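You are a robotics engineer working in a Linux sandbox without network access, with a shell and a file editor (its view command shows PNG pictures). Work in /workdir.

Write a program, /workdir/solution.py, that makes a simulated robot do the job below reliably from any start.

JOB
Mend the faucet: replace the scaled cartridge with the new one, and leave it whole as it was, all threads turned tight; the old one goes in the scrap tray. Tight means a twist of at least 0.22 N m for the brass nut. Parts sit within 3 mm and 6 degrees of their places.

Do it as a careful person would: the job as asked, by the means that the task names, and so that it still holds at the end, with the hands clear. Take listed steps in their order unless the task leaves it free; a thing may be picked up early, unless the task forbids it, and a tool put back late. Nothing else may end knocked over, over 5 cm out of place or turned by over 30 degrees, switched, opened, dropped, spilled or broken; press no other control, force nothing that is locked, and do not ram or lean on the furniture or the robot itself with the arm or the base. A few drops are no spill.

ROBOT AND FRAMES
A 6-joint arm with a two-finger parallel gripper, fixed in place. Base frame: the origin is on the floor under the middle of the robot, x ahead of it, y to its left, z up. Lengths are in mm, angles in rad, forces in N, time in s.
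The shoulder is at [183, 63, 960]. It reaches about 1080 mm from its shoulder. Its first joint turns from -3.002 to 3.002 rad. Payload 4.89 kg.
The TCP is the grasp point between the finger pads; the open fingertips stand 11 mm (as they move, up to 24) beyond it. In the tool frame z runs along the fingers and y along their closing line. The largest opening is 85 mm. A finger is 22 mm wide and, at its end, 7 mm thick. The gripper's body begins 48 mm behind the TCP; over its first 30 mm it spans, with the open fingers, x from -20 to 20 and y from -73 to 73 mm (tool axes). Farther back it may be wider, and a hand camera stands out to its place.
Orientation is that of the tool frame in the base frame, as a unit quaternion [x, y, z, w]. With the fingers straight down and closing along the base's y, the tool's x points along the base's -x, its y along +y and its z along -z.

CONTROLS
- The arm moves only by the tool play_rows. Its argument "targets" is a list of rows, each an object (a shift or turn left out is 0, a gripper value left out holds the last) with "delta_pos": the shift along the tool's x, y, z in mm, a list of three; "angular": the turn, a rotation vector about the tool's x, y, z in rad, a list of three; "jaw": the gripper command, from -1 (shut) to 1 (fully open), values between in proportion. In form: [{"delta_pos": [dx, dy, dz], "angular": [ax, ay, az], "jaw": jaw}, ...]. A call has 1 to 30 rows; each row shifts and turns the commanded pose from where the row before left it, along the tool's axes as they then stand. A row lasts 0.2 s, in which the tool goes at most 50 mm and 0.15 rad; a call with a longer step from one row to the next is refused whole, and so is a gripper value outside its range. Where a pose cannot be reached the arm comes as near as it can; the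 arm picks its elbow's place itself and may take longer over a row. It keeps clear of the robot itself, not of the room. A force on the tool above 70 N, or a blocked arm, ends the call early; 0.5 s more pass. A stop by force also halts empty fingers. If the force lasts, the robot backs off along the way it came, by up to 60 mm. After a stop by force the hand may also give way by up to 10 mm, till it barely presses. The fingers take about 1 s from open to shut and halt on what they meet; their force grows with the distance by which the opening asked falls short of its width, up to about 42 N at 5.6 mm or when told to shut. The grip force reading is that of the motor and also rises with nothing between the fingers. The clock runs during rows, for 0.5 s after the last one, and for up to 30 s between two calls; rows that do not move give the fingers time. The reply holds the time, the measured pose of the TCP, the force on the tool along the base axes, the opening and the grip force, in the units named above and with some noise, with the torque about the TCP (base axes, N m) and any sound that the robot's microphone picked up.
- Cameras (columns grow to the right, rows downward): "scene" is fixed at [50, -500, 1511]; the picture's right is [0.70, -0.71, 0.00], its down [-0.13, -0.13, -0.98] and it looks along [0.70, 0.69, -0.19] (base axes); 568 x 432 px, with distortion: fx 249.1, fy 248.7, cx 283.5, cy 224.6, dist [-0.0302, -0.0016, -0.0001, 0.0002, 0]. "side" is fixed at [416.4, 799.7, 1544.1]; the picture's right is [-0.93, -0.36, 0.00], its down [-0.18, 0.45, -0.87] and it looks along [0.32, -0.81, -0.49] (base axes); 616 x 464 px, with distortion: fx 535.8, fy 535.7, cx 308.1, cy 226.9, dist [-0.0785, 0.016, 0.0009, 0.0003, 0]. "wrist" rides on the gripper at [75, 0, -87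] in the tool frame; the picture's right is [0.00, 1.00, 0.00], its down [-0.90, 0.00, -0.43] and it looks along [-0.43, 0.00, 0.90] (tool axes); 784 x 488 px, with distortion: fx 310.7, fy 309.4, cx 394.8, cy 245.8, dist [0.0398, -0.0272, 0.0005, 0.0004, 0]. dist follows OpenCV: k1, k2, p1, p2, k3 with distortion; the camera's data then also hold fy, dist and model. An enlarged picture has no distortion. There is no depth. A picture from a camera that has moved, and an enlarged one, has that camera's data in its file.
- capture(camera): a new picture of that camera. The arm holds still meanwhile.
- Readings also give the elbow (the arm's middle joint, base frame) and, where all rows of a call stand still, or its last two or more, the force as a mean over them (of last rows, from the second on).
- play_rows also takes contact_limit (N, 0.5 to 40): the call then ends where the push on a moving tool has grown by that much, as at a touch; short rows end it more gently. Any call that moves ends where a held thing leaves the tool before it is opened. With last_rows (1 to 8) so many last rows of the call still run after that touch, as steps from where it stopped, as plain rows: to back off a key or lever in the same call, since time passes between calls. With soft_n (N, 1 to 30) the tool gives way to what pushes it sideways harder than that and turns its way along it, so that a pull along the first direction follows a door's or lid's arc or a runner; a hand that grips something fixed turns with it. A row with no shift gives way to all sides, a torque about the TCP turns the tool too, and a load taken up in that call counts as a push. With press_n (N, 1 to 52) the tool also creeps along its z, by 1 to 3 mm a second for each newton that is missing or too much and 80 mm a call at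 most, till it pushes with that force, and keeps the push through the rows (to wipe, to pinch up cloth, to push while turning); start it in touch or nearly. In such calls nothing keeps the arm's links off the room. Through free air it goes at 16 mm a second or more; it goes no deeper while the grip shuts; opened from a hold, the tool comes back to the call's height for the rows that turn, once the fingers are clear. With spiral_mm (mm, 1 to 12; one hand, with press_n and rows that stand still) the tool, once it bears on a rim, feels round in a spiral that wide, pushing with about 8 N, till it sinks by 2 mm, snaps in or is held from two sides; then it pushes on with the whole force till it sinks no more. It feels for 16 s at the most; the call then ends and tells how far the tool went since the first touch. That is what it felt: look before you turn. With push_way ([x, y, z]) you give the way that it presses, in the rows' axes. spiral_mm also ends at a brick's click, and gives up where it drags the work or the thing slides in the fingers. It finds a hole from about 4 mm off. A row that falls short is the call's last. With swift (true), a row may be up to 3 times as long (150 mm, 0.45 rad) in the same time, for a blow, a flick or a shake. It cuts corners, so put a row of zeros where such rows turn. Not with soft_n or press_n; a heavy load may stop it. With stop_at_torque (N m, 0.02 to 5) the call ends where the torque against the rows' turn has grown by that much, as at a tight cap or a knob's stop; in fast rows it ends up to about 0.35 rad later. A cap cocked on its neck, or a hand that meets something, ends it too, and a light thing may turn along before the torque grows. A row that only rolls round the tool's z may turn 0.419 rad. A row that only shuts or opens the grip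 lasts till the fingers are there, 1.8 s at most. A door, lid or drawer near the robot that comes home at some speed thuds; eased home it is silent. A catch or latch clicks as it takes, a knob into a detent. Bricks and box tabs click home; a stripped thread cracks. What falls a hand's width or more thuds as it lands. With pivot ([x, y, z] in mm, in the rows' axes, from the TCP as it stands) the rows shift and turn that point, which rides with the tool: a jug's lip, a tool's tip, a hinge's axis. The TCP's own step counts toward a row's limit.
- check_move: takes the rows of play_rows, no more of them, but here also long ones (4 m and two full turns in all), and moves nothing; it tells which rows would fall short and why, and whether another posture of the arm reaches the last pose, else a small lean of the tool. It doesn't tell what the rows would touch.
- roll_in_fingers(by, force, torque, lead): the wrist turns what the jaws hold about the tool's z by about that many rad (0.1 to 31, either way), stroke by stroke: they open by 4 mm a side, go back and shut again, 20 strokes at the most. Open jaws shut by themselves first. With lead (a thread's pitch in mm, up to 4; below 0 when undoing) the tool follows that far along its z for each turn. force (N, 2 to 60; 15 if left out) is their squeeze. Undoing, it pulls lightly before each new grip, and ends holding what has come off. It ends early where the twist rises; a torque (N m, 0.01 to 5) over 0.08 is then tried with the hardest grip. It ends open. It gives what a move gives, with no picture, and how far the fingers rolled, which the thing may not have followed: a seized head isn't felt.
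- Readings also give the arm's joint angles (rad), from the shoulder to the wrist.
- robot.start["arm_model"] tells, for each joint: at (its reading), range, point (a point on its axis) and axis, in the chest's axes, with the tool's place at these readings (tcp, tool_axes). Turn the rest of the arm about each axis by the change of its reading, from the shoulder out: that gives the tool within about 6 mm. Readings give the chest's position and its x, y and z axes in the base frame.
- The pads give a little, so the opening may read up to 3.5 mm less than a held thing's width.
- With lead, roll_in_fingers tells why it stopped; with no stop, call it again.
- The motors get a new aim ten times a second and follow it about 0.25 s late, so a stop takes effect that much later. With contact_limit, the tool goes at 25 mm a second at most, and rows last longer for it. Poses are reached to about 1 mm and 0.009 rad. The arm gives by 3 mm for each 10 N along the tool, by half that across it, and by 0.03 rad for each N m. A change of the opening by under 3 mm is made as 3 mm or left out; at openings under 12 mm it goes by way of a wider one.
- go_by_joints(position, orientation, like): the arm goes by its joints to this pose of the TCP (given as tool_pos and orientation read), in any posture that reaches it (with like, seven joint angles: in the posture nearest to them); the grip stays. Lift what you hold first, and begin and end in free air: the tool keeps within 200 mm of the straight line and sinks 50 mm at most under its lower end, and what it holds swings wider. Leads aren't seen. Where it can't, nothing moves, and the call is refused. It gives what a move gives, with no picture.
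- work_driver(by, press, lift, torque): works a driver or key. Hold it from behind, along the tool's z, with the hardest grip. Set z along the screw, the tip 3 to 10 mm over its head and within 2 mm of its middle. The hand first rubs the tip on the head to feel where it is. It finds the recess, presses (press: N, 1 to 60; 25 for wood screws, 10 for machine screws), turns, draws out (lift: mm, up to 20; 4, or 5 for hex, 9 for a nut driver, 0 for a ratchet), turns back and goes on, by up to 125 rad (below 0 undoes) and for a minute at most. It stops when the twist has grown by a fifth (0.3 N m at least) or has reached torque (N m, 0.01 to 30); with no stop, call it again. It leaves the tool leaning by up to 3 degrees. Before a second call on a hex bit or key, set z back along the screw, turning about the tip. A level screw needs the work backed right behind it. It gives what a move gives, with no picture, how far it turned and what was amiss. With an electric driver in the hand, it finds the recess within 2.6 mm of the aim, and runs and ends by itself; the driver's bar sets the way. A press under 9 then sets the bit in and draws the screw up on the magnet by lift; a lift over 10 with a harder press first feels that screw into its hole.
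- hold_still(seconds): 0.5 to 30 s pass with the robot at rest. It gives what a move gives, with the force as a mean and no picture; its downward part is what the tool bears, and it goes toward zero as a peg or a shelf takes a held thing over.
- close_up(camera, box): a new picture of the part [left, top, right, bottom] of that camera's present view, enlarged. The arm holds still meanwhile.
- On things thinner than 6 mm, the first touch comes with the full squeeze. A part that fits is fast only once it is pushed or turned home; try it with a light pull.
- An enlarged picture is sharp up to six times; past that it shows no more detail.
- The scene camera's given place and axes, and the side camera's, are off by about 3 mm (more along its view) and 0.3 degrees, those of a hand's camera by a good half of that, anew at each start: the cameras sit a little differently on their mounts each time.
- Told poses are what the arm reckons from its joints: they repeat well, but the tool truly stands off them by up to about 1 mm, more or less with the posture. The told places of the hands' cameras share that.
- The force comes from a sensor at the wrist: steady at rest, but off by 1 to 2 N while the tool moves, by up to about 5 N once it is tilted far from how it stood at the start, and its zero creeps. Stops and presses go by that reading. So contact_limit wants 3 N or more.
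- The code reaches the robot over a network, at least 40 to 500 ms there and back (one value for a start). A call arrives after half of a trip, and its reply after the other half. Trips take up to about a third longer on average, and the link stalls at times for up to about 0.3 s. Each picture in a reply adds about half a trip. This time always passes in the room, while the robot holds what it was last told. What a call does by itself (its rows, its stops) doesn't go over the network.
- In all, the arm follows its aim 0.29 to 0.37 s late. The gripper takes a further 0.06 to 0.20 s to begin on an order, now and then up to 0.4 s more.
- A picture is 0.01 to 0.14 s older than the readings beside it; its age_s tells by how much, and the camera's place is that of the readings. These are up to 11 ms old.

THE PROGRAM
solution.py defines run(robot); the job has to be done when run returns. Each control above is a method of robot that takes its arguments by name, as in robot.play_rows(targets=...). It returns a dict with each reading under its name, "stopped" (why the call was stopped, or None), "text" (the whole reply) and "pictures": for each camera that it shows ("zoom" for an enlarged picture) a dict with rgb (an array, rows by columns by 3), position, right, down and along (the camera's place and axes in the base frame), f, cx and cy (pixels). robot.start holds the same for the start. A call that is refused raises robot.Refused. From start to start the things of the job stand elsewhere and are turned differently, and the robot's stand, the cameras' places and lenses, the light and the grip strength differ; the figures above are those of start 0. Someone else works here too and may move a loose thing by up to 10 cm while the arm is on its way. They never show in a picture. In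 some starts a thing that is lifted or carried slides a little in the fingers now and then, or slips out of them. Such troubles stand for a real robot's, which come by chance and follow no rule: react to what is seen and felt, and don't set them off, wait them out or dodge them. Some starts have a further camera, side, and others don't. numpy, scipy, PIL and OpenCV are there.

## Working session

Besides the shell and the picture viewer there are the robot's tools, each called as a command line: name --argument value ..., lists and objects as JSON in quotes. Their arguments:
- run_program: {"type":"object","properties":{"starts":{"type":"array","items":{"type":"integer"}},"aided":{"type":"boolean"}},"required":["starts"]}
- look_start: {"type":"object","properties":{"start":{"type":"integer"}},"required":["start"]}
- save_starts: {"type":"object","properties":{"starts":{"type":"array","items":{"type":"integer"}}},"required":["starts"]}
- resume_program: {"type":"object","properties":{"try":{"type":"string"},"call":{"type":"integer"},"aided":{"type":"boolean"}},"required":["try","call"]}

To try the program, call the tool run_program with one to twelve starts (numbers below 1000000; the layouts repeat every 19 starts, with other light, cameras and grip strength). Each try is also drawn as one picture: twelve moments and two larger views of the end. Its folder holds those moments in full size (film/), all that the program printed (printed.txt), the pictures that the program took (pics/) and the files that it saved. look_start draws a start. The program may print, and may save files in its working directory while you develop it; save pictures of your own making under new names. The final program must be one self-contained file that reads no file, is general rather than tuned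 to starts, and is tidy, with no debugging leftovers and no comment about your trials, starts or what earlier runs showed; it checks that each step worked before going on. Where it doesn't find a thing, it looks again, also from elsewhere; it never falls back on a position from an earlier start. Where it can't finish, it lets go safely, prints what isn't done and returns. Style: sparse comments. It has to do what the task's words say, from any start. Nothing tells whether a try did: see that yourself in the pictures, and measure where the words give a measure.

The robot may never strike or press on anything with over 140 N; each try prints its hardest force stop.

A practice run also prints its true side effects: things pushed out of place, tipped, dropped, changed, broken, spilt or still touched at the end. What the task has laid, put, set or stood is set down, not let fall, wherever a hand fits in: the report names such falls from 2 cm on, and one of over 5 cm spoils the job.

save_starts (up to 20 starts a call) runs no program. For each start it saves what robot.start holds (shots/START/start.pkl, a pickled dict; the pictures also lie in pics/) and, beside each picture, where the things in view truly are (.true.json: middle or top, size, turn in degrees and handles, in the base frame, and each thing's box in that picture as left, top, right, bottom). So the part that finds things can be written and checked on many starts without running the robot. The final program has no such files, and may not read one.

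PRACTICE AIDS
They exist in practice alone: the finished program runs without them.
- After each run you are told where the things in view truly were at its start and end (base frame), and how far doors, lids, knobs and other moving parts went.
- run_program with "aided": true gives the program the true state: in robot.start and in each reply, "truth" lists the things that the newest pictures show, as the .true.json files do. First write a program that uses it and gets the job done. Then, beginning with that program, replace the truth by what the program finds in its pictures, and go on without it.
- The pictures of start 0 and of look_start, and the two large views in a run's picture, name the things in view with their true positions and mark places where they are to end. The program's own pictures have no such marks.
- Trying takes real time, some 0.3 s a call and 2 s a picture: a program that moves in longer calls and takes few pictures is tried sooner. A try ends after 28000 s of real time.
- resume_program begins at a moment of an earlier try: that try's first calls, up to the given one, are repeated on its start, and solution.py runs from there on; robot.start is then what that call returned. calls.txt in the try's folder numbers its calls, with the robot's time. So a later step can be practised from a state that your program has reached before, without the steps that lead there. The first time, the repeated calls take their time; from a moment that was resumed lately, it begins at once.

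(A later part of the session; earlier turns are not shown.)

```bash
cd /workdir && cut -c1-220 runs/023_start0/log.txt | sed -n 100,230p
```

```text
       #55 picture 16
       < slab_motion <[-0.1  0.2  0. ] tilt 0 yaw -0.0> 0.0s
         fit (0.40, <[814.3 -71.8 973.1] tilt 1 yaw 89.8>) expected 
     < inspect <[814.5 -71.2 974.4] tilt 0 yaw 89.8> 0.3s
     > choose_hold dome <[814.5 -71.2 974.4] tilt 0 yaw 89.8> False
     < choose_hold <[ 0.   0.  25.1] tilt 180 yaw 60.0> 0.1s
     #56 1r  t=109.7 p=[795.0, -69.8, 1088.8] F=[0.2, 0.5, -0.1] Tz=0.0 op=67.3 gf=0.0 j6=-0.002 ['mean force: [0.26, 0.34, -0.02]']
     #57 2r  t=111.1 p=[814.5, -71.3, 1067.7] F=[0.5, 0.4, 0.3] Tz=0.02 op=67.3 gf=0.1 j6=0.253 
     #58 1r  t=112.2 p=[814.8, -71.6, 1054.1] F=[0.1, -0.1, 0.0] Tz=0.05 op=67.3 gf=0.1 j6=0.251 
     #59 11r {'contact_limit': 7} t=115.4 p=[815.0, -71.6, 999.8] F=[0.4, -0.1, 0.4] Tz=0.03 op=67.3 gf=0.0 j6=0.251 
     > work_loose dome
       #60 1r  t=117.0 p=[815.0, -71.5, 1000.3] F=[1.1, 0.2, 2.7] Tz=0.01 op=54.5 gf=19.9 j6=0.253 ['mean force: [0.86, 0.12, 1.02]']
       #61 21r {'contact_limit': 40} t=122.1 p=[814.7, -71.6, 1041.7] F=[0.7, 0.1, -0.5] Tz=0.0 op=54.5 gf=19.7 j6=0.253 
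            TRUE faucet dome [815.0, -71.0, 1032.0] yaw -90.0 tilt 0 [1016.0, 1048.0]
     #62 1r  t=123.3 p=[814.7, -71.6, 1041.6] F=[0.7, 0.4, -0.5] Tz=0.0 op=54.5 gf=20.6 j6=0.253 ['mean force: [0.79, 0.29, -0.45]']
   > put_down [(378, 3)]
     #63 2r  t=125.2 p=[814.5, -71.1, 1075.2] F=[1.0, 0.4, -1.0] Tz=0.01 op=54.5 gf=19.9 j6=0.253 
          TRUE faucet dome [814.0, -71.0, 1065.0] yaw -90.0 tilt 0 [1049.0, 1081.0]
     #64 11r  t=128.3 p=[783.8, -401.1, 1074.9] F=[0.1, 0.5, -1.0] Tz=0.02 op=54.5 gf=19.7 j6=-0.143 
          TRUE faucet dome [784.0, -401.0, 1065.0] yaw -90.0 tilt 0 [1049.0, 1081.0]
     #65 4r  t=130.1 p=[784.3, -401.4, 960.4] F=[1.0, 0.5, -0.5] Tz=0.03 op=54.5 gf=19.8 j6=-0.145 
          TRUE faucet dome [784.0, -401.0, 950.0] yaw -90.0 tilt 0 [934.0, 967.0]
     > check_hold
       #66 picture 17
         fit (0.43, <[ 783.7 -401.6  933.2] tilt 0 yaw 90.0>) expected <[ 784.2 -401.4  935.3] tilt 0 yaw 90.0>
     #67 1r  t=131.8 p=[784.8, -401.0, 950.7] F=[0.8, 0.3, -0.4] Tz=0.02 op=54.5 gf=19.5 j6=-0.143 
          TRUE faucet dome [784.0, -400.0, 941.0] yaw -89.0 tilt 1 [924.0, 957.0]
     #68 25r {'contact_limit': 4} t=136.7 p=[784.5, -400.7, 906.2] F=[0.3, -0.1, 0.5] Tz=0.03 op=54.5 gf=19.5 j6=-0.143 ['stopped in row 21: the force on the tool changed by as much as was ask']
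          TRUE faucet dome [784.0, -400.0, 896.0] yaw -89.0 tilt 0 [880.0, 912.0]
     > release
       #69 1r  t=138.0 p=[784.5, -400.7, 906.2] F=[0.3, -0.2, 0.1] Tz=0.02 op=66.7 gf=0.0 j6=-0.143 ['mean force: [0.24, -0.07, 0.21]']
       #70 4r  t=139.8 p=[784.4, -400.9, 961.9] F=[0.2, 0.0, 0.1] Tz=0.01 op=66.7 gf=0.0 j6=-0.143 
     > confirm dome
       #71 picture 18
         fit (0.68, <[ 783.2 -400.8  880.2] tilt 0 yaw 89.8>) expected 
     < confirm True 0.2s
 > remove brass nut
   > pick brass nut
     > inspect brass nut
       #72 4r  t=142.3 p=[784.0, -400.0, 1066.8] F=[0.2, 0.1, -0.2] Tz=0.0 op=66.3 gf=0.1 j6=-0.143 
       #73 11r  t=145.5 p=[793.9, -69.7, 1089.5] F=[0.1, -0.1, 0.5] Tz=0.02 op=66.3 gf=0.0 j6=-0.002 
       #74 1r  t=147.1 p=[794.5, -69.6, 1089.5] F=[-0.3, -0.1, 0.2] Tz=0.03 op=85.1 gf=0.0 j6=-0.002 ['mean force: [-0.32, -0.12, 0.19]']
       #75 picture 19
       < slab_motion <[-0.2 -0.1  0. ] tilt 0 yaw -0.0> 0.0s
         fit (0.69, <[814.4 -71.5 975.7] tilt 0 yaw 119.9>) expected 
     < inspect <[814.6 -71.4 976.4] tilt 0 yaw 119.9> 0.4s
     > choose_hold brass nut <[814.6 -71.4 976.4] tilt 0 yaw 119.9> False
     < choose_hold <[ 0.   0.  25.5] tilt 180 yaw 45.0> 0.1s
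     #76 1r  t=149.4 p=[794.5, -69.6, 1089.4] F=[-0.3, -0.2, 0.2] Tz=0.03 op=58.4 gf=0.1 j6=-0.002 ['mean force: [-0.3, -0.09, 0.14]']
     #77 1r  t=150.6 p=[814.4, -71.6, 1070.5] F=[0.1, 0.6, -0.7] Tz=0.02 op=58.4 gf=0.1 j6=-0.007 
     #78 1r  t=151.8 p=[814.6, -71.9, 1057.1] F=[0.4, 0.1, 0.7] Tz=0.04 op=58.4 gf=0.1 j6=-0.007 
     #79 12r {'contact_limit': 7} t=155.1 p=[814.8, -72.2, 1002.2] F=[0.5, 0.0, 0.2] Tz=0.03 op=58.4 gf=0.1 j6=-0.003 
     > work_loose brass nut
       #80 1r  t=157.5 p=[815.1, -70.5, 1002.8] F=[1.3, 3.8, 1.2] Tz=0.07 op=46.5 gf=41.3 j6=-0.005 ['mean force: [0.55, 2.81, 1.61]']
       > unscrew
         #81 19r  t=162.3 p=[814.7, -70.4, 1003.6] F=[2.6, 5.7, -4.6] Tz=0.01 op=46.5 gf=41.1 j6=-2.62 
              TRUE brass nut [815.0, -70.0, 988.0] yaw 60.0 tilt 0 [977.0, 1000.0]
         #82 16r {'contact_limit': 5} t=163.8 p=[814.7, -70.4, 1003.6] F=[1.5, 5.4, 0.8] Tz=0.05 op=46.5 gf=41.6 j6=-2.623 ['stopped in row 3: the force on the tool changed by as much as was aske']
         #83 1r  t=165.9 p=[814.8, -70.4, 1003.6] F=[0.7, 0.4, 0.0] Tz=0.03 op=58.7 gf=0.0 j6=-2.623 ['mean force: [0.74, 0.46, 0.04]']
         #84 1r  t=167.1 p=[814.7, -73.0, 1002.6] F=[0.6, 0.7, 0.0] Tz=0.04 op=58.7 gf=0.0 j6=-2.625 
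         #85 14r  t=170.8 p=[814.6, -72.9, 1003.1] F=[0.5, 0.0, 0.0] Tz=0.03 op=58.7 gf=0.0 j6=2.615 
         #86 1r  t=173.3 p=[814.1, -70.6, 1003.7] F=[-0.2, 2.8, 0.5] Tz=-0.02 op=46.5 gf=41.6 j6=2.611 ['mean force: [-1.02, 4.0, 1.58]']
         #87 30r  t=180.2 p=[815.2, -69.7, 1005.1] F=[1.9, 8.1, -1.3] Tz=-0.03 op=46.5 gf=41.5 j6=-1.511 
              TRUE brass nut [815.0, -70.0, 989.0] yaw -64.0 tilt 0 [978.0, 1001.0]
         #88 8r  t=182.8 p=[814.4, -70.0, 1005.5] F=[-1.3, 8.2, -1.8] Tz=0.0 op=46.5 gf=41.5 j6=-2.615 
              TRUE brass nut [815.0, -70.0, 990.0] yaw -1.0 tilt 0 [978.0, 1001.0]
         #89 15r {'contact_limit': 5} t=184.2 p=[814.5, -70.0, 1005.4] F=[0.7, 3.9, -0.3] Tz=-0.01 op=46.5 gf=41.2 j6=-2.615 ['stopped in row 3: the force on the tool changed by as much as was aske']
         #90 1r  t=185.8 p=[814.1, -72.7, 1005.4] F=[0.5, 0.2, 0.2] Tz=0.01 op=58.7 gf=0.1 j6=-2.618 ['mean force: [0.66, 1.11, -0.13]']
         #91 1r  t=186.9 p=[815.0, -74.9, 1004.3] F=[0.7, 0.3, 0.2] Tz=0.02 op=58.7 gf=0.1 j6=-2.62 
         #92 14r  t=190.7 p=[814.7, -74.6, 1004.2] F=[0.5, 0.3, 0.2] Tz=0.03 op=58.7 gf=0.1 j6=2.623 
         #93 1r  t=193.1 p=[814.0, -70.8, 1005.8] F=[-2.3, 7.6, 1.3] Tz=-0.01 op=46.5 gf=40.9 j6=2.621 ['mean force: [-1.75, 6.38, 1.35]']
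         #94 30r  t=200.1 p=[815.1, -69.6, 1007.1] F=[3.1, 11.4, -1.0] Tz=-0.03 op=46.5 gf=40.6 j6=-1.51 
              TRUE brass nut [815.0, -70.0, 991.0] yaw -124.0 tilt 0 [980.0, 1003.0]
         #95 8r  t=202.6 p=[814.3, -69.7, 1007.3] F=[-0.3, 13.4, -1.8] Tz=0.0 op=46.5 gf=41.2 j6=-2.609 
              TRUE brass nut [815.0, -70.0, 991.0] yaw -61.0 tilt 0 [980.0, 1003.0]
         #96 15r {'contact_limit': 5} t=204.0 p=[814.3, -69.7, 1007.4] F=[0.5, 0.9, -0.7] Tz=0.02 op=46.5 gf=41.5 j6=-2.609 ['stopped in row 3: the force on the tool changed by as much as was aske']
         #97 1r  t=205.6 p=[814.3, -69.7, 1007.4] F=[0.8, 0.1, -0.5] Tz=0.03 op=58.7 gf=0.0 j6=-2.609 ['mean force: [0.7, -0.02, -0.19]']
         #98 1r  t=206.7 p=[815.0, -72.1, 1006.4] F=[0.6, 0.7, 0.2] Tz=0.02 op=58.7 gf=0.0 j6=-2.611 
         #99 14r  t=210.5 p=[814.7, -71.9, 1006.8] F=[0.4, -0.2, -0.4] Tz=0.01 op=58.7 gf=0.1 j6=2.627 
         #100 1r  t=212.7 p=[814.3, -70.6, 1006.8] F=[-0.1, 4.0, 1.7] Tz=0.0 op=46.5 gf=41.1 j6=2.625 ['mean force: [-0.03, 3.17, 1.09]']
         #101 30r  t=219.6 p=[815.1, -69.9, 1008.0] F=[2.5, 4.7, -1.3] Tz=-0.03 op=46.5 gf=41.4 j6=-1.515 
              TRUE brass nut [815.0, -70.0, 993.0] yaw 176.0 tilt 0 [981.0, 1004.0]
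         #102 8r  t=222.2 p=[814.6, -70.1, 1008.3] F=[0.2, 3.7, -4.2] Tz=-0.01 op=46.5 gf=41.7 j6=-2.618 
              TRUE brass nut [815.0, -70.0, 993.0] yaw -121.0 tilt 0 [982.0, 1005.0]
         #103 15r {'contact_limit': 5} t=223.7 p=[814.6, -70.1, 1008.3] F=[-0.1, 3.3, -0.9] Tz=0.0 op=46.5 gf=41.3 j6=-2.618 ['stopped in row 3: the force on the tool changed by as much as was aske']
         #104 1r  t=225.7 p=[814.6, -70.1, 1008.3] F=[0.2, 0.0, 0.0] Tz=0.02 op=58.7 gf=0.0 j6=-2.618 ['mean force: [0.26, 0.28, -0.25]']
         #105 1r  t=226.8 p=[814.6, -73.0, 1008.6] F=[0.1, 0.4, -0.5] Tz=0.02 op=58.7 gf=0.1 j6=-2.621 
         #106 14r  t=230.6 p=[814.6, -72.8, 1007.7] F=[0.9, 0.0, 0.0] Tz=0.0 op=58.7 gf=0.1 j6=2.618 
         #107 1r  t=233.0 p=[814.1, -70.9, 1008.3] F=[-3.8, 6.9, 1.2] Tz=0.02 op=46.5 gf=41.6 j6=2.615 ['mean force: [-1.16, 3.96, 0.22]']
         #108 30r  t=240.2 p=[815.1, -71.0, 1010.5] F=[1.1, 4.6, -0.4] Tz=-0.01 op=46.5 gf=41.3 j6=-1.52 
              TRUE brass nut [815.0, -71.0, 996.0] yaw 116.0 tilt 0 [984.0, 1007.0]
         #109 8r  t=242.7 p=[814.6, -71.3, 1011.2] F=[-0.8, 5.7, -0.1] Tz=0.01 op=46.5 gf=41.3 j6=-2.623 
              TRUE brass nut [815.0, -72.0, 996.0] yaw 180.0 tilt 0 [985.0, 1008.0]
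         #110 15r {'contact_limit': 5} t=246.7 p=[814.5, -73.5, 1041.4] F=[0.4, 0.4, -1.1] Tz=0.01 op=46.5 gf=41.2 j6=-2.623 
              TRUE brass nut [815.0, -74.0, 1026.0] yaw 179.0 tilt 0 [1015.0, 1038.0]
              TRUE scaled cartridge [815.0, -71.0, 995.0] yaw -89.0 tilt 1 [958.0, 1033.0]
     #111 1r  t=248.5 p=[814.6, -73.4, 1041.2] F=[0.4, 0.5, -1.0] Tz=-0.01 op=46.5 gf=20.9 j6=-2.623 ['mean force: [0.31, 0.41, -1.03]']
   > put_down [(378, 3)]
     #112 2r  t=250.4 p=[814.7, -73.5, 1076.0] F=[0.7, -0.1, -0.8] Tz=0.01 op=46.5 gf=21.3 j6=-2.623 
          TRUE brass nut [815.0, -74.0, 1061.0] yaw 179.0 tilt 0 [1049.0, 1073.0]
     #113 23r  t=256.0 p=[754.8, -471.6, 1075.5] F=[0.6, -0.5, -1.0] Tz=0.02 op=46.5 gf=21.4 j6=0.03 
          TRUE brass nut [754.0, -471.0, 1060.0] yaw 0.0 tilt 0 [1049.0, 1072.0]
     #114 4r  t=257.8 p=[785.0, -491.8, 961.0] F=[0.1, 0.1, -1.1] Tz=0.03 op=46.5 gf=21.8 j6=0.035 
          TRUE brass nut [785.0, -491.0, 946.0] yaw 0.0 tilt 0 [934.0, 958.0]
     > check_hold
       #115 picture 20
         fit (0.49, <[ 785.  -492.4  933.1] tilt 1 yaw 89.9>) expected <[ 785.1 -491.8  935.5] tilt 0 yaw 90.0>
     #116 1r  t=259.4 p=[784.8, -492.1, 951.3] F=[0.3, 0.4, -0.5] Tz=0.04 op=46.5 gf=22.3 j6=0.035 
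          TRUE brass nut [784.0, -491.0, 936.0] yaw 0.0 tilt 0 [924.0, 948.0]
     #117 25r {'contact_limit': 4} t=264.5 p=[784.9, -492.0, 906.7] F=[0.9, 0.0, -0.1] Tz=0.05 op=46.5 gf=21.7 j6=0.035 ['stopped in row 21: the force on the tool changed by as much as was ask']
          TRUE brass nut [784.0, -491.0, 892.0] yaw 0.0 tilt 0 [880.0, 903.0]
     > release
       #118 1r  t=266.1 p=[784.9, -491.9, 906.6] F=[0.5, 0.2, -0.3] Tz=0.03 op=58.7 gf=0.0 j6=0.035 ['mean force: [0.65, 0.15, -0.15]']
       #119 4r  t=267.9 p=[784.7, -491.4, 960.9] F=[0.2, -0.3, 0.0] Tz=0.0 op=58.7 gf=0.1 j6=0.035 
     > confirm brass nut
       #120 picture 21
         fit (0.76, <[ 783.7 -491.7  880.3] tilt 0 yaw 90.0>) expected 
     < confirm True 0.2s
 > scrap scaled cartridge
   > find_tray
     #121 2r  t=269.9 p=[782.9, -491.2, 994.7] F=[0.2, 0.4, -0.6] Tz=0.0 op=58.7 gf=0.0 j6=0.035 
     #122 24r  t=275.7 p=[555.2, 163.1, 1289.6] F=[0.7, -0.8, -0.4] Tz=0.07 op=58.7 gf=0.1 j6=-0.281 
     #123 1r  t=277.4 p=[555.4, 162.9, 1289.6] F=[0.5, -0.8, -0.4] Tz=0.08 op=84.8 gf=0.0 j6=-0.283 ['mean force: [0.57, -0.78, -0.38]']
     #124 picture 22
   > pick scaled cartridge
     > inspect scaled cartridge
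       #125 13r  t=281.6 p=[795.5, -69.5, 1087.2] F=[0.4, 0.4, -0.3] Tz=0.02 op=84.8 gf=0.1 j6=-0.003 
       #126 picture 23
       < slab_motion <[-0.1  0.   0. ] tilt 0 yaw -0.0> 0.0s
         fit (0.54, <[814.5 -72.1 958. ] tilt 1 yaw 90.0>) expected 
     < inspect <[814.6 -71.5 958.4] tilt 0 yaw 90.0> 0.4s
```

```bash
cd /workdir && cut -c1-200 runs/023_start0/log.txt | sed -n 231,460p | grep -v "^ *#[0-9]* 1r" 
```

```text
     > choose_hold scaled cartridge <[814.6 -71.5 958.4] tilt 0 yaw 90.0> False
     < choose_hold <[ 0.   0.  62.1] tilt 180 yaw 60.0> 0.1s
     #128 2r  t=285.8 p=[815.0, -71.2, 1074.9] F=[0.5, 0.2, -0.2] Tz=0.02 op=36.0 gf=0.0 j6=0.25 
     #129 11r {'contact_limit': 7} t=289.1 p=[814.7, -71.1, 1020.0] F=[0.2, 0.4, 0.4] Tz=0.03 op=36.0 gf=0.0 j6=0.248 
     > work_loose scaled cartridge
       #131 22r {'contact_limit': 40} t=296.2 p=[815.0, -70.9, 1062.5] F=[-0.1, 0.3, -0.8] Tz=0.01 op=23.8 gf=41.5 j6=0.248 
            TRUE scaled cartridge [815.0, -71.0, 1037.0] yaw -90.0 tilt 1 [1000.0, 1075.0]
   > put_down [(77, 3)]
     #133 3r  t=299.9 p=[814.8, -70.9, 1128.3] F=[0.1, 0.0, -1.0] Tz=-0.01 op=23.8 gf=22.4 j6=0.248 
          TRUE scaled cartridge [815.0, -71.0, 1103.0] yaw -89.0 tilt 1 [1066.0, 1141.0]
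     #134 10r  t=302.9 p=[819.9, 243.6, 1127.8] F=[0.6, -0.1, -0.9] Tz=0.03 op=23.8 gf=21.7 j6=0.67 
          TRUE scaled cartridge [820.0, 243.0, 1103.0] yaw -90.0 tilt 1 [1065.0, 1140.0]
     #135 4r  t=304.6 p=[820.4, 243.3, 1001.0] F=[0.6, 0.4, -0.6] Tz=0.03 op=23.8 gf=21.8 j6=0.67 
          TRUE scaled cartridge [821.0, 243.0, 976.0] yaw -90.0 tilt 1 [939.0, 1013.0]
     > check_hold
       #136 picture 24
         fit (0.56, <[820.7 243.  937.3] tilt 1 yaw 89.7>) expected <[820.4 243.2 938.9] tilt 0 yaw 89.7>
          TRUE scaled cartridge [820.0, 244.0, 966.0] yaw -90.0 tilt 1 [928.0, 1003.0]
     #138 25r {'contact_limit': 4} t=311.4 p=[819.8, 243.9, 946.2] F=[1.1, 0.8, 0.8] Tz=0.04 op=23.8 gf=22.1 j6=0.67 ['stopped in row 21: the force on the tool changed by as much as was ask']
          TRUE scaled cartridge [820.0, 244.0, 921.0] yaw -90.0 tilt 1 [884.0, 958.0]
     > release
            TRUE scaled cartridge [820.0, 244.0, 921.0] yaw -90.0 tilt 0 [884.0, 958.0]
       #140 4r  t=314.7 p=[819.7, 243.7, 1001.4] F=[0.3, 0.0, -0.1] Tz=0.01 op=35.6 gf=0.0 j6=0.67 
     > confirm scaled cartridge
       #141 picture 25
         fit (0.55, <[819.2 242.9 884.3] tilt 0 yaw 90.2>) expected 
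     < confirm True 0.1s
   > find_tray
     #142 13r  t=319.0 p=[553.4, 161.0, 1289.5] F=[0.7, -0.4, 0.1] Tz=0.04 op=35.6 gf=0.0 j6=-0.3 
     #144 picture 26
 > fit new cartridge
   > pick new cartridge
     > choose_hold new cartridge <[ 737.  -242.8  880.2] tilt 0 yaw 0.5> True
     < choose_hold <[ 0.   0.  62.1] tilt 180 yaw 150.0> 0.1s
     #146 17r  t=327.9 p=[738.9, -243.2, 996.7] F=[0.6, 0.1, 0.3] Tz=0.02 op=36.0 gf=0.0 j6=-0.019 
     > confirm new cartridge
       #147 picture 27
         fit (0.75, <[ 737.1 -242.5  880.1] tilt 0 yaw 0.6>) expected 
     < confirm True 0.2s
     #149 9r {'contact_limit': 7} t=332.4 p=[738.1, -242.0, 942.4] F=[0.3, 0.0, 0.2] Tz=0.05 op=36.0 gf=0.0 j6=-0.017 
     #151 12r {'contact_limit': 15} t=337.5 p=[737.9, -241.9, 997.0] F=[0.2, 0.2, -0.5] Tz=0.01 op=24.1 gf=18.2 j6=-0.017 
          TRUE new cartridge [738.0, -242.0, 972.0] yaw 56.0 tilt 0 [935.0, 1009.0]
   > insert new cartridge
     #152 3r  t=339.2 p=[738.0, -241.9, 1073.3] F=[0.4, 0.2, -0.9] Tz=0.02 op=24.1 gf=19.0 j6=-0.019 
          TRUE new cartridge [738.0, -242.0, 1048.0] yaw 56.0 tilt 0 [1011.0, 1085.0]
     #153 6r  t=341.3 p=[815.1, -71.3, 1073.1] F=[0.3, 0.1, -0.8] Tz=0.02 op=24.1 gf=18.0 j6=0.0 
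          TRUE new cartridge [815.0, -71.0, 1048.0] yaw 69.0 tilt 1 [1010.0, 1085.0]
     > check_hold
       #154 picture 28
         fit (0.37, <[ 814.8  -70.5 1010.4] tilt 2 yaw 14.4>) expected <[ 815.1  -71.4 1011. ] tilt 0 yaw 14.4>
          TRUE new cartridge [815.0, -72.0, 1041.0] yaw 69.0 tilt 1 [1004.0, 1078.0]
     #156 30r {'contact_limit': 25} t=349.9 p=[815.2, -71.4, 1017.0] F=[1.3, 2.3, 19.6] Tz=0.07 op=24.1 gf=18.3 j6=-0.002 
          TRUE new cartridge [815.0, -71.0, 995.0] yaw 69.0 tilt 0 [958.0, 1032.0]
     #157 4r {'contact_limit': 25} t=352.4 p=[815.5, -71.2, 1015.0] F=[0.4, 2.8, 29.0] Tz=0.01 op=24.1 gf=23.4 j6=0.0 
   > release
     #159 5r  t=356.8 p=[814.9, -71.6, 1069.5] F=[0.3, 0.6, -0.2] Tz=0.0 op=36.0 gf=0.1 j6=-0.002 
   > press_home new cartridge
     #161 11r {'contact_limit': 4} t=361.5 p=[815.2, -71.4, 1056.0] F=[0.2, -0.1, 1.0] Tz=0.04 op=0.0 gf=33.8 j6=-0.002 ['stopped in row 11: the force on the tool changed by as much as was ask']
     #162 3r  t=363.0 p=[815.1, -71.4, 1056.0] F=[-0.4, 0.3, 5.7] Tz=0.04 op=0.0 gf=32.3 j6=-0.002 
     #163 3r  t=364.6 p=[815.1, -71.4, 1055.9] F=[-0.4, 0.1, 11.1] Tz=0.02 op=0.0 gf=31.8 j6=-0.002 
     #164 3r  t=366.2 p=[815.1, -71.4, 1055.9] F=[-0.8, 0.7, 16.8] Tz=0.02 op=0.0 gf=32.0 j6=-0.002 
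     #165 5r  t=368.1 p=[814.9, -71.7, 1070.8] F=[0.3, 0.1, -0.1] Tz=0.0 op=0.0 gf=34.2 j6=-0.002 
   > inspect new cartridge
     #168 picture 29
     < slab_motion <[0.1 0.  0. ] tilt 0 yaw 0.0> 0.0s
       fit (0.79, <[814.2 -72.1 958. ] tilt 1 yaw 90.9>) expected 
   < inspect <[814.6 -71.5 958.4] tilt 0 yaw 90.9> 0.2s
 > fit brass nut
   > pick brass nut
     > choose_hold brass nut <[ 783.7 -491.7  880.3] tilt 0 yaw 90.0> True
     < choose_hold <[ 0.   0.  25.5] tilt 180 yaw 45.0> 0.1s
     #170 14r  t=377.9 p=[757.6, -474.1, 1070.6] F=[0.8, 0.5, -0.1] Tz=0.02 op=58.4 gf=0.0 j6=0.028 
     #171 4r  t=379.7 p=[783.8, -491.9, 961.7] F=[0.5, 0.3, -0.4] Tz=0.04 op=58.4 gf=0.1 j6=0.033 
     > confirm brass nut
       #172 picture 30
         fit (0.75, <[ 783.5 -491.7  880.2] tilt 0 yaw 89.9>) expected 
     < confirm True 0.2s
     #174 10r {'contact_limit': 7} t=384.4 p=[783.4, -491.7, 906.1] F=[0.6, 0.5, 0.1] Tz=0.04 op=58.4 gf=0.0 j6=0.033 
     #176 12r {'contact_limit': 15} t=389.4 p=[784.2, -491.9, 961.6] F=[0.6, 0.2, -1.0] Tz=0.01 op=46.5 gf=20.8 j6=0.033 
          TRUE brass nut [785.0, -492.0, 947.0] yaw 0.0 tilt 0 [936.0, 959.0]
   > insert brass nut
     #177 4r  t=391.3 p=[754.4, -472.5, 1076.9] F=[0.2, -0.3, -0.9] Tz=0.02 op=46.5 gf=20.6 j6=0.026 
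          TRUE brass nut [755.0, -473.0, 1062.0] yaw 0.0 tilt 0 [1051.0, 1074.0]
     #178 13r  t=394.8 p=[814.0, -70.9, 1075.0] F=[0.2, -0.2, -0.9] Tz=0.02 op=46.5 gf=20.5 j6=-0.002 
          TRUE brass nut [814.0, -71.0, 1061.0] yaw 29.0 tilt 0 [1049.0, 1072.0]
     > check_hold
       #179 picture 31
         fit (0.66, <[ 814.2  -71.5 1047.9] tilt 0 yaw 119.5>) expected <[ 814.1  -70.9 1049.5] tilt 0 yaw 119.5>
          TRUE brass nut [814.0, -71.0, 1055.0] yaw 29.0 tilt 1 [1043.0, 1067.0]
     #181 30r {'contact_limit': 10} t=403.5 p=[814.8, -70.9, 1009.7] F=[0.5, 1.4, -0.4] Tz=0.02 op=46.5 gf=20.0 j6=0.002 
          TRUE brass nut [815.0, -71.0, 995.0] yaw 29.0 tilt 0 [983.0, 1007.0]
     #182 15r {'contact_limit': 10} t=405.4 p=[814.5, -70.6, 1008.0] F=[1.0, 1.0, 0.0] Tz=0.03 op=46.5 gf=20.6 j6=0.0 ['stopped in row 6: the force on the tool changed by as much as was aske']
          TRUE brass nut [815.0, -71.0, 993.0] yaw 29.0 tilt 0 [982.0, 1005.0]
   > screw_on
     #186 19r {'stop_at_torque': 0.4} t=415.3 p=[814.6, -71.0, 1007.7] F=[0.4, 3.8, 3.3] Tz=0.08 op=46.5 gf=41.4 j6=2.616 
          TRUE brass nut [815.0, -71.0, 993.0] yaw -121.0 tilt 0 [981.0, 1004.0]
     #189 14r  t=422.2 p=[814.9, -72.0, 1006.6] F=[0.1, 0.5, 0.0] Tz=0.03 op=58.7 gf=0.0 j6=-2.616 
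     #191 30r {'stop_at_torque': 0.4} t=431.6 p=[814.8, -69.7, 1006.1] F=[4.9, 6.5, 3.3] Tz=0.07 op=46.5 gf=41.4 j6=1.515 
          TRUE brass nut [815.0, -71.0, 991.0] yaw 3.0 tilt 0 [980.0, 1003.0]
     #192 8r {'stop_at_torque': 0.4} t=434.2 p=[815.7, -70.5, 1005.6] F=[4.6, 3.8, 6.5] Tz=0.05 op=46.5 gf=41.2 j6=2.62 
          TRUE brass nut [815.0, -71.0, 991.0] yaw -61.0 tilt 0 [979.0, 1002.0]
     #195 14r  t=441.1 p=[814.8, -72.0, 1004.3] F=[0.2, 0.3, -0.1] Tz=0.03 op=58.7 gf=0.1 j6=-2.62 
     #197 30r {'stop_at_torque': 0.4} t=450.3 p=[815.1, -69.9, 1003.7] F=[2.7, 5.5, 5.3] Tz=0.04 op=46.5 gf=41.3 j6=1.517 
          TRUE brass nut [815.0, -71.0, 990.0] yaw 63.0 tilt 0 [978.0, 1001.0]
     #198 8r {'stop_at_torque': 0.4} t=452.8 p=[815.6, -70.7, 1003.3] F=[4.4, 4.5, 6.5] Tz=0.06 op=46.5 gf=40.7 j6=2.618 
          TRUE brass nut [815.0, -71.0, 989.0] yaw -1.0 tilt 0 [978.0, 1001.0]
     #201 14r  t=460.4 p=[814.2, -71.9, 1002.1] F=[0.5, 0.0, 0.0] Tz=0.03 op=58.7 gf=0.1 j6=-2.623 
     #203 29r {'stop_at_torque': 0.4} t=469.5 p=[814.7, -70.3, 1001.1] F=[0.0, 5.0, 5.0] Tz=0.07 op=46.5 gf=41.8 j6=1.339 
          TRUE brass nut [815.0, -71.0, 988.0] yaw 133.0 tilt 0 [976.0, 1000.0]
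     #204 30r {'stop_at_torque': 0.25} t=476.5 p=[814.9, -70.6, 1000.8] F=[4.5, 5.7, 2.4] Tz=0.05 op=46.5 gf=40.9 j6=2.224 
          TRUE brass nut [815.0, -71.0, 988.0] yaw 82.0 tilt 0 [976.0, 999.0]
     #205 13r {'stop_at_torque': 0.25} t=480.1 p=[815.0, -70.7, 1000.7] F=[3.7, 6.0, 2.0] Tz=0.02 op=46.5 gf=41.1 j6=2.613 
          TRUE brass nut [815.0, -71.0, 988.0] yaw 60.0 tilt 0 [976.0, 999.0]
     #208 14r  t=487.6 p=[814.7, -72.5, 1001.5] F=[0.3, 0.0, -0.2] Tz=0.03 op=58.7 gf=0.0 j6=-2.623 
     #210 30r {'stop_at_torque': 0.25} t=494.8 p=[814.9, -72.1, 1001.7] F=[0.0, 1.3, 0.4] Tz=-0.18 op=46.5 gf=41.3 j6=-2.049 ['stopped in row 21: the torque grew by the amount asked; the commanded ']
          TRUE brass nut [815.0, -71.0, 987.0] yaw 27.0 tilt 0 [976.0, 999.0]
     > tighten
     < tighten True 0.1s
   > release
     #242 4r  t=535.1 p=[814.0, -72.4, 1056.5] F=[0.5, -0.2, -0.4] Tz=0.01 op=58.7 gf=0.1 j6=-1.897 
   > inspect brass nut
     #244 14r  t=540.1 p=[794.9, -69.8, 1087.9] F=[0.5, 0.1, -0.1] Tz=0.01 op=58.7 gf=0.0 j6=-0.009 
     #246 picture 32
     < slab_motion <[-0.4  1.4  0. ] tilt 0 yaw -0.7> 0.0s
       fit (0.64, <[813.  -71.9 975.9] tilt 0 yaw 108.6>) expected 
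   < inspect <[813.2 -71.9 976.4] tilt 0 yaw 108.6> 0.4s
 > fit dome
   > pick dome
     > choose_hold dome <[ 783.2 -400.8  880.2] tilt 0 yaw 89.8> True
     < choose_hold <[ 0.   0.  25.1] tilt 180 yaw 60.0> 0.1s
     #248 11r  t=547.7 p=[784.8, -401.4, 1068.1] F=[0.2, 0.2, -0.6] Tz=0.0 op=67.3 gf=0.0 j6=-0.145 
     #249 4r  t=549.5 p=[785.1, -401.6, 960.2] F=[0.2, 0.4, 0.2] Tz=0.03 op=67.3 gf=0.0 j6=-0.145 
     > confirm dome
       #250 picture 33
         fit (0.70, <[ 783.3 -401.2  880. ] tilt 0 yaw 89.7>) expected 
     < confirm True 0.2s
     #252 10r {'contact_limit': 7} t=554.3 p=[784.1, -402.2, 905.5] F=[0.5, 0.4, 0.0] Tz=0.03 op=67.3 gf=0.0 j6=-0.145 
     #254 11r {'contact_limit': 15} t=559.2 p=[784.1, -402.1, 960.4] F=[0.3, 0.2, -0.4] Tz=0.0 op=54.5 gf=19.9 j6=-0.138 
          TRUE faucet dome [783.0, -401.0, 951.0] yaw -89.0 tilt 0 [935.0, 967.0]
   > insert dome
     #255 4r  t=561.1 p=[783.6, -401.6, 1075.5] F=[0.7, 0.1, -0.7] Tz=0.01 op=54.5 gf=19.7 j6=-0.136 
          TRUE faucet dome [783.0, -401.0, 1066.0] yaw -89.0 tilt 0 [1050.0, 1082.0]
     #256 11r  t=564.3 p=[813.0, -71.5, 1075.2] F=[0.8, 0.4, -0.6] Tz=0.02 op=54.5 gf=20.1 j6=0.0 
          TRUE faucet dome [812.0, -71.0, 1066.0] yaw -74.0 tilt 0 [1050.0, 1082.0]
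     > check_hold
       #257 picture 34
         fit (0.41, <[ 812.4  -71.7 1048.5] tilt 1 yaw 104.4>) expected <[ 813.   -71.6 1050.1] tilt 0 yaw 104.4>
          TRUE faucet dome [812.0, -71.0, 1060.0] yaw -74.0 tilt 0 [1044.0, 1076.0]
     #259 30r {'contact_limit': 10} t=573.0 p=[813.6, -71.3, 1009.9] F=[3.3, 2.4, 0.8] Tz=0.02 op=54.5 gf=20.4 j6=0.0 
          TRUE faucet dome [813.0, -71.0, 1000.0] yaw -74.0 tilt 0 [984.0, 1016.0]
     #260 16r {'contact_limit': 10} t=575.7 p=[813.6, -71.5, 999.6] F=[1.3, 1.0, 0.8] Tz=0.03 op=54.5 gf=19.9 j6=0.002 ['stopped in row 10: the force on the tool changed by as much as was ask']
          TRUE faucet dome [813.0, -71.0, 990.0] yaw -74.0 tilt 0 [974.0, 1006.0]
   > release
     #262 4r  t=578.8 p=[813.1, -72.0, 1054.4] F=[0.8, 0.1, -0.7] Tz=0.0 op=66.3 gf=0.0 j6=0.0 
   > inspect dome
     #266 picture 35
```

```bash
cd /workdir && cut -c1-200 runs/023_start0/log.txt | sed -n '/#210 /,/#242 /p' | cut -c1-150; cut -c1-200 runs/023_start0/log.txt | sed -n '/#266 /,$p'; cat runs/023_start0/printed.txt; ls runs/023_start0
```

```text
     #210 30r {'stop_at_torque': 0.25} t=494.8 p=[814.9, -72.1, 1001.7] F=[0.0, 1.3, 0.4] Tz=-0.18 op=46.5 gf=41.3 j6=-2.049 ['stopped in row 21: the 
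          TRUE brass nut [815.0, -71.0, 987.0] yaw 27.0 tilt 0 [976.0, 999.0]
     > tighten
       #211 1r  t=495.9 p=[814.9, -72.1, 1001.7] F=[-2.0, 0.8, 2.8] Tz=0.2 op=46.5 gf=40.5 j6=-2.042 
       #212 1r  t=497.1 p=[814.9, -72.1, 1001.7] F=[-2.2, 1.2, 3.3] Tz=-0.06 op=46.5 gf=41.0 j6=-2.037 ['mean force: [0.65, 0.43, 1.48]']
       #213 1r  t=498.2 p=[814.9, -72.1, 1001.6] F=[3.5, -0.4, -0.1] Tz=0.05 op=46.5 gf=40.8 j6=-2.035 ['mean force: [0.88, 0.29, 1.12]']
       #214 1r  t=499.4 p=[814.9, -72.1, 1001.6] F=[-1.4, 0.2, 0.3] Tz=0.37 op=46.5 gf=40.6 j6=-2.019 
       #215 1r  t=500.6 p=[814.9, -72.1, 1001.5] F=[0.5, 0.1, 1.1] Tz=0.05 op=46.5 gf=41.1 j6=-2.012 ['mean force: [0.19, -0.02, 1.19]']
       #216 1r  t=501.7 p=[814.9, -72.1, 1001.4] F=[4.5, 0.1, 0.5] Tz=0.06 op=46.5 gf=40.8 j6=-2.011 ['mean force: [0.64, 0.06, 1.18]']
       #217 1r  t=502.9 p=[814.9, -72.1, 1001.3] F=[-1.3, -0.4, 0.2] Tz=0.4 op=46.5 gf=40.9 j6=-1.995 
       #218 1r  t=504.0 p=[814.9, -72.1, 1001.2] F=[-3.1, 0.3, 2.4] Tz=0.22 op=46.5 gf=41.0 j6=-1.988 ['mean force: [0.58, -0.17, 1.52]']
       #219 1r  t=505.2 p=[815.1, -72.2, 1001.0] F=[-1.3, 0.3, 2.7] Tz=0.05 op=46.5 gf=40.7 j6=-1.986 ['mean force: [0.32, -0.13, 1.19]']
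       #220 1r  t=506.3 p=[815.0, -72.3, 1000.9] F=[-2.4, 0.4, 0.7] Tz=0.35 op=46.5 gf=41.1 j6=-1.974 
       #221 1r  t=507.6 p=[815.0, -72.3, 1001.1] F=[-3.6, 0.1, 0.1] Tz=0.26 op=46.5 gf=40.4 j6=-1.969 ['mean force: [0.49, -0.16, 0.22]']
       #222 1r  t=508.7 p=[815.0, -72.3, 1001.1] F=[2.6, 0.2, -0.1] Tz=0.14 op=46.5 gf=41.2 j6=-1.967 ['mean force: [0.25, 0.4, 0.13]']
       #223 1r  t=509.9 p=[814.9, -72.3, 1001.2] F=[2.2, -0.3, -0.5] Tz=0.58 op=46.5 gf=40.8 j6=-1.951 
       #224 1r  t=511.0 p=[814.9, -72.3, 1001.1] F=[3.0, -0.6, -0.2] Tz=0.33 op=46.5 gf=41.3 j6=-1.944 ['mean force: [-0.63, 0.19, 0.25]']
       #225 1r  t=512.2 p=[814.9, -72.3, 1001.0] F=[-3.2, 0.8, 2.2] Tz=0.31 op=46.5 gf=40.8 j6=-1.943 ['mean force: [-0.71, 0.15, 0.47]']
       #226 1r  t=513.3 p=[814.9, -72.3, 1000.9] F=[-1.7, -0.2, 0.0] Tz=0.3 op=46.5 gf=41.2 j6=-1.941 ['mean force: [-0.28, -0.05, 0.79]']
       #227 1r  t=514.5 p=[814.9, -72.3, 1000.9] F=[0.9, -0.3, -0.2] Tz=0.26 op=46.5 gf=40.9 j6=-1.941 ['mean force: [-0.26, -0.05, 0.13]']
       #228 1r  t=515.6 p=[814.9, -72.3, 1000.9] F=[2.5, -0.1, -0.2] Tz=0.2 op=46.5 gf=40.8 j6=-1.941 ['mean force: [-0.11, -0.09, 0.23]']
       #229 1r  t=517.7 p=[814.2, -72.3, 1001.4] F=[2.1, -0.9, -1.6] Tz=0.49 op=46.5 gf=41.6 j6=-1.925 
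       #230 1r  t=518.9 p=[813.9, -72.3, 1001.6] F=[2.2, -1.3, -3.1] Tz=0.27 op=46.5 gf=41.5 j6=-1.923 ['mean force: [-2.11, -0.38, -0.67]']
       #231 1r  t=520.0 p=[813.9, -72.3, 1001.8] F=[0.3, -1.4, 0.5] Tz=0.19 op=46.5 gf=41.4 j6=-1.922 ['mean force: [-3.29, -0.32, -0.4]']
       #232 1r  t=521.2 p=[813.9, -72.3, 1001.9] F=[-2.8, -0.8, 0.5] Tz=0.17 op=46.5 gf=40.6 j6=-1.922 ['mean force: [-6.57, 0.19, 0.22]']
       #233 1r  t=522.4 p=[814.0, -72.3, 1001.7] F=[-5.2, -0.1, 0.2] Tz=0.33 op=46.5 gf=41.1 j6=-1.922 ['mean force: [-6.51, 0.21, -0.23]']
       #234 1r  t=523.5 p=[814.0, -72.3, 1001.7] F=[-10.3, 0.8, -0.6] Tz=0.22 op=46.5 gf=40.9 j6=-1.922 ['mean force: [-6.51, 0.3, -0.4]']
       #235 1r  t=524.7 p=[814.0, -72.3, 1001.8] F=[-8.3, -0.3, -0.4] Tz=0.59 op=46.5 gf=41.1 j6=-1.906 
       #236 1r  t=525.8 p=[814.0, -72.3, 1001.9] F=[-7.5, 0.1, -0.4] Tz=0.55 op=46.5 gf=41.1 j6=-1.901 ['mean force: [-7.14, 0.21, -0.59]']
       #237 1r  t=527.0 p=[813.9, -72.3, 1001.9] F=[-3.4, -0.6, -0.8] Tz=0.49 op=46.5 gf=41.2 j6=-1.899 ['mean force: [-6.92, -0.22, -0.58]']
       #238 1r  t=528.1 p=[814.0, -72.4, 1002.0] F=[-9.5, 0.8, -0.5] Tz=0.44 op=46.5 gf=41.1 j6=-1.897 ['mean force: [-6.53, 0.03, -0.58]']
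       #239 1r  t=529.3 p=[813.9, -72.3, 1002.1] F=[-8.4, 0.6, -0.5] Tz=0.45 op=46.5 gf=40.8 j6=-1.897 ['mean force: [-6.8, 0.01, -0.68]']
       #240 1r  t=530.5 p=[813.9, -72.3, 1002.2] F=[-8.0, 0.4, -0.4] Tz=0.39 op=46.5 gf=41.5 j6=-1.895 ['mean force: [-6.77, -0.11, -0.67]']
     < tighten True 0.1s
   > release
     #241 1r  t=533.4 p=[813.9, -72.3, 1001.2] F=[0.5, 0.0, 0.0] Tz=0.02 op=58.7 gf=0.0 j6=-1.888 ['mean force: [-0.1, 0.04, -0.13]']
     #242 4r  t=535.1 p=[814.0, -72.4, 1056.5] F=[0.5, -0.2, -0.4] Tz=0.01 op=58.7 gf=0.1 j6=-1.897 
     #266 picture 35
     < slab_motion <[ 0.1 -0.1  0. ] tilt 0 yaw -0.0> 0.0s
       fit (0.40, <[812.7 -71.9 973.3] tilt 1 yaw 90.1>) expected 
   < inspect <[813.3 -71.8 974.4] tilt 0 yaw 90.1> 0.3s
 > fit lever
   > pick lever
     > choose_hold lever <[ 875.  -237.9  880.3] tilt 0 yaw -89.7> True
     < choose_hold <[ 0.   0.  25.5] tilt 180 yaw 180.0> 0.0s
     #267 1r  t=585.2 p=[793.5, -70.8, 1088.8] F=[0.5, 0.1, -0.3] Tz=0.01 op=52.5 gf=0.0 j6=0.0 ['mean force: [0.48, 0.2, -0.4]']
     #268 10r  t=588.3 p=[868.7, -236.5, 1070.5] F=[0.3, 0.3, -0.4] Tz=0.02 op=52.5 gf=0.0 j6=1.117 
     #269 4r  t=590.0 p=[874.8, -238.0, 960.9] F=[0.6, 0.4, -0.2] Tz=0.02 op=52.5 gf=0.0 j6=1.117 
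     > confirm lever
       #270 picture 36
         fit (0.66, <[ 874.8 -237.4  880.3] tilt 0 yaw -89.2>) expected 
     < confirm True 0.2s
     #271 1r  t=591.9 p=[874.6, -237.3, 950.9] F=[0.4, 0.4, 0.1] Tz=0.01 op=52.5 gf=0.1 j6=1.121 
     #272 10r {'contact_limit': 7} t=594.8 p=[874.6, -237.4, 905.6] F=[0.7, 0.5, -0.1] Tz=0.03 op=52.5 gf=0.0 j6=1.121 
     #273 1r  t=597.0 p=[874.6, -237.4, 905.8] F=[1.1, 0.4, 0.1] Tz=0.04 op=39.9 gf=20.0 j6=1.121 ['mean force: [0.8, 0.51, 0.29]']
     #274 11r {'contact_limit': 15} t=600.2 p=[874.7, -237.2, 960.4] F=[0.7, 0.3, -1.0] Tz=0.01 op=39.9 gf=19.7 j6=1.121 
          TRUE faucet lever [875.0, -270.0, 953.0] yaw 91.0 tilt 0 [935.0, 972.0]
   > insert lever
     #275 4r  t=602.1 p=[866.1, -234.7, 1075.7] F=[0.3, 0.3, -1.4] Tz=0.02 op=39.9 gf=20.1 j6=1.119 
          TRUE faucet lever [866.0, -268.0, 1068.0] yaw 91.0 tilt 0 [1050.0, 1087.0]
     #276 23r  t=607.7 p=[813.7, -71.7, 1076.5] F=[0.5, 0.1, -0.7] Tz=0.03 op=39.9 gf=20.2 j6=-1.833 
          TRUE faucet lever [814.0, -38.0, 1069.0] yaw -91.0 tilt 0 [1050.0, 1088.0]
     > check_hold
       #277 picture 37
         fit (0.55, <[ 813.7  -72.9 1049.9] tilt 0 yaw 88.8>) expected <[ 813.7  -71.7 1051. ] tilt 0 yaw 89.4>
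     #278 1r  t=609.4 p=[813.2, -71.1, 1070.6] F=[0.5, -0.2, -0.9] Tz=0.03 op=39.9 gf=19.5 j6=-1.841 
          TRUE faucet lever [813.0, -38.0, 1063.0] yaw -90.0 tilt 0 [1045.0, 1082.0]
     #279 26r {'contact_limit': 10} t=614.0 p=[813.6, -70.8, 1042.5] F=[0.8, 0.6, 0.9] Tz=0.03 op=39.9 gf=20.3 j6=-1.841 ['stopped in row 19: the force on the tool changed by as much as was ask']
          TRUE faucet lever [814.0, -37.0, 1035.0] yaw -90.0 tilt 0 [1017.0, 1054.0]
   > release
     #280 1r  t=615.5 p=[813.5, -70.8, 1042.5] F=[0.7, 0.7, 0.0] Tz=0.03 op=52.5 gf=0.0 j6=-1.841 ['mean force: [0.66, 0.69, 0.26]']
     #281 4r  t=617.3 p=[813.4, -70.8, 1097.5] F=[0.1, 0.3, -0.2] Tz=0.0 op=52.5 gf=0.2 j6=-1.841 
   > press_home lever
     #282 1r  t=619.3 p=[813.7, -71.0, 1097.5] F=[0.1, 0.0, -0.6] Tz=0.01 op=0.0 gf=33.7 j6=-1.841 ['mean force: [0.22, 0.1, -0.47]']
     #283 20r {'contact_limit': 4} t=623.8 p=[813.4, -72.6, 1066.7] F=[1.0, 0.1, 0.8] Tz=0.03 op=0.0 gf=31.7 j6=-1.845 ['stopped in row 18: the force on the tool changed by as much as was ask']
     #284 3r  t=625.3 p=[813.4, -72.7, 1066.5] F=[0.3, 0.4, 5.7] Tz=0.03 op=0.0 gf=31.8 j6=-1.845 
     #285 3r  t=626.9 p=[813.4, -72.7, 1066.3] F=[0.5, 0.4, 11.4] Tz=0.03 op=0.0 gf=32.0 j6=-1.845 
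     #286 3r  t=628.5 p=[813.4, -72.7, 1066.2] F=[0.2, 0.3, 17.1] Tz=0.03 op=0.0 gf=32.3 j6=-1.845 
          TRUE faucet lever [814.0, -38.0, 1035.0] yaw -90.0 tilt 1 [1016.0, 1054.0]
     #287 3r  t=630.0 p=[813.2, -72.2, 1065.3] F=[-0.1, 0.3, 21.3] Tz=0.05 op=0.0 gf=31.9 j6=-1.843 ['heard: snap']
          TRUE faucet lever [814.0, -37.0, 1034.0] yaw -90.0 tilt 0 [1015.0, 1053.0]
     #288 6r  t=632.2 p=[813.2, -72.1, 1080.5] F=[0.2, -0.2, -0.6] Tz=0.02 op=0.0 gf=33.9 j6=-1.843 
   > inspect lever
     #289 2r  t=633.7 p=[813.2, -72.1, 1123.2] F=[0.3, -0.1, -0.8] Tz=0.01 op=0.0 gf=33.6 j6=-1.843 
     #290 14r  t=637.4 p=[793.7, -69.7, 1123.4] F=[0.0, 0.2, -0.3] Tz=0.02 op=0.0 gf=33.8 j6=-0.002 
     #291 2r  t=638.8 p=[793.8, -69.6, 1088.3] F=[0.8, 0.2, 0.0] Tz=0.04 op=0.0 gf=33.8 j6=-0.003 
     #292 1r  t=641.2 p=[793.9, -69.7, 1088.3] F=[0.9, 0.5, 0.2] Tz=0.04 op=85.1 gf=0.0 j6=-0.005 ['mean force: [0.6, 0.27, 0.11]']
     #293 picture 38
     < slab_motion <[-0. -0.  0.] tilt 0 yaw 0.0> 0.0s
       fit (0.50, <[ 813.3  -71.9 1015.1] tilt 0 yaw 88.4>) expected 
   < inspect <[ 813.3  -71.8 1015.4] tilt 0 yaw 88.4> 0.4s
 #294 1r  t=643.0 p=[794.0, -69.7, 1110.3] F=[-0.7, 1.2, -0.4] Tz=0.01 op=85.1 gf=0.1 j6=-0.005 
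 #295 9r  t=645.8 p=[578.2, -49.1, 1290.2] F=[0.5, -0.6, -0.1] Tz=0.04 op=85.1 gf=0.0 j6=-0.286 
The faucet is mended.
calls.txt
data.pkl
film
film.png
log.txt
pics
printed.txt
solution.py
```

```bash
cd /workdir && sed -n '80,90p' runs/023_start0/calls.txt | cut -c1-400; grep -rh "stopped in row" runs/0[01]*/printed.txt | sed 's/row [0-9]*/row N/' | cut -c1-330 | sort | uniq -c | sort -rn | head; cat aided1.py | sed -n 1,200p | grep -n "def \|tug" 
```

```text
80 157.5 s play_rows
81 162.3 s play_rows
82 163.8 s play_rows
83 165.9 s play_rows
84 167.1 s play_rows
85 170.8 s play_rows
86 173.3 s play_rows
87 180.2 s play_rows
88 182.8 s play_rows
89 184.2 s play_rows
90 185.8 s play_rows
     22       ["stopped in row N: the force on the tool changed by as much as was asked; the commanded pose now lies on the row's line, as far along as the tool got"]
      1 up 349.2 [852.5, 288.1, 1004.8] 6.1 1.0 stopped in row N: the held thing left the tool; the commanded pose is now the measured one None [([814.0, 364.0, 933.0], 4.0, 56)]
      1 touchtop t=34.3 p=[661.1, 561.8, 1064.5] yaw=135.0 F=[0.7, 0.7, -0.2] T=[-0.1, 0.1, 0.03] op=0.0 gf=31.9 j6=1.375 ['stopped in row N: the force on the tool changed by as much as was asked; the commanded po']
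      1 touchtop t=29.1 p=[660.4, 562.3, 1064.5] yaw=315.1 F=[0.8, 0.1, 0.7] T=[-0.01, 0.11, 0.01] op=0.0 gf=31.9 j6=-1.77 ['stopped in row N: the force on the tool changed by as much as was asked; the commanded pos']
      1 touchstem t=227.1 p=[661.6, 562.3, 1055.2] yaw=213.8 F=[-0.2, 0.0, -0.5] T=[0.03, -0.02, 0.02] op=0.0 gf=30.5 j6=0.0 ['stopped in row N: the force on the tool changed by as much as was asked; the commanded po']
      1 touch: t=96.2 p=[820.3, -399.5, 904.4] yaw=-90.0 tilt=0.3 F=[1.0, -0.2, 0.3] T=[-0.03, 0.11, 0.03] op=39.9 gf=40.5 j6=-2.211 stop=stopped in row N: the force on the tool changed by as much as was asked; the commanded pose now lies on the row's line, as far along as the tool got
      1 touch: t=70.7 p=[800.1, -350.1, 904.4] yaw=180.0 tilt=0.0 F=[0.3, 0.6, 1.5] T=[-0.1, 0.03, 0.03] op=10.6 gf=0.1 j6=-0.606 stop=stopped in row N: the force on the tool changed by as much as was asked; the commanded pose now lies on the row's line, as far along as the tool got
      1 touch: t=64.1 p=[800.1, -350.1, 904.1] yaw=180.0 tilt=0.0 F=[0.6, 0.2, 0.6] T=[-0.04, 0.06, 0.02] op=25.1 gf=0.0 j6=-0.606 stop=stopped in row N: the force on the tool changed by as much as was asked; the commanded pose now lies on the row's line, as far along as the tool got
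      1 touch: t=57.5 p=[799.7, -349.4, 903.2] yaw=180.0 tilt=0.0 F=[-0.1, 0.4, 0.9] T=[-0.05, -0.02, 0.02] op=35.3 gf=0.2 j6=-0.606 stop=stopped in row N: the force on the tool changed by as much as was asked; the commanded pose now lies on the row's line, as far along as the tool got
      1 touch: t=50.9 p=[800.5, -350.0, 902.5] yaw=180.0 tilt=0.0 F=[0.0, -0.3, 0.9] T=[0.04, -0.03, 0.03] op=40.3 gf=0.0 j6=-0.606 stop=stopped in row N: the force on the tool changed by as much as was asked; the commanded pose now lies on the row's line, as far along as the tool got
4:def unit(a): return np.array([np.cos(a),np.sin(a),0.])
5:def wrap(a,p=2*np.pi): return (a+p/2)%p-p/2
6:def turned(rv): return Rot.from_rotvec(rv).as_matrix()
7:def facing(yaw,lean=(0,0,0)):
9:def at(xy,z): return np.array([xy[0],xy[1],z],float)
11:def log(*a): print(*a,file=LOG,flush=True)
13:    def __init__(s,robot):
20:    def pos(s): return np.array(s.now['tool_pos'],float)
22:    def rot(s): return Rot.from_quat(s.now['orientation']).as_matrix()
23:    def state(s):
28:    def mid(s,xy):
31:    def play(s,rows,tag='',**kw):
37:    def go(s,pos=None,yaw=None,lean=None,step=45,turn=0.14,jaw=None,still=0,free=True,tag='go',**kw):
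53:    def roll(s,by,**kw):
55:    def jaw(s,mm): return s.play([{'jaw':float(np.clip(mm/42.5-1,-1,1))}],f'jaw{mm}')
56:    def shot(s,tag,pt=None,half=45):
78:def run(robot):
85:def job(a,robot):
90:    def survey(az,tag):
96:    def foot(n):
102:    def near(y,xy,per=2*np.pi): m=a.mid(xy); return m+wrap(y-m,per)
103:    def ceil(xy): return 718+np.sqrt(max(812**2-(np.sqrt(np.sum((xy[:2]-a.pivot)**2)-134**2)-100)**2,0))
129:    def check(n,r):
131:    def hand(n,tag):
135:    def travel(xy,z,yaw,**kw):
144:    def park(n,p,yaw,floor=B):
152:    def pick(n,yaw):
188:        r=a.go(at(F,z+6+S/np.pi),step=2,still=3,free=False,tag='tug')
```

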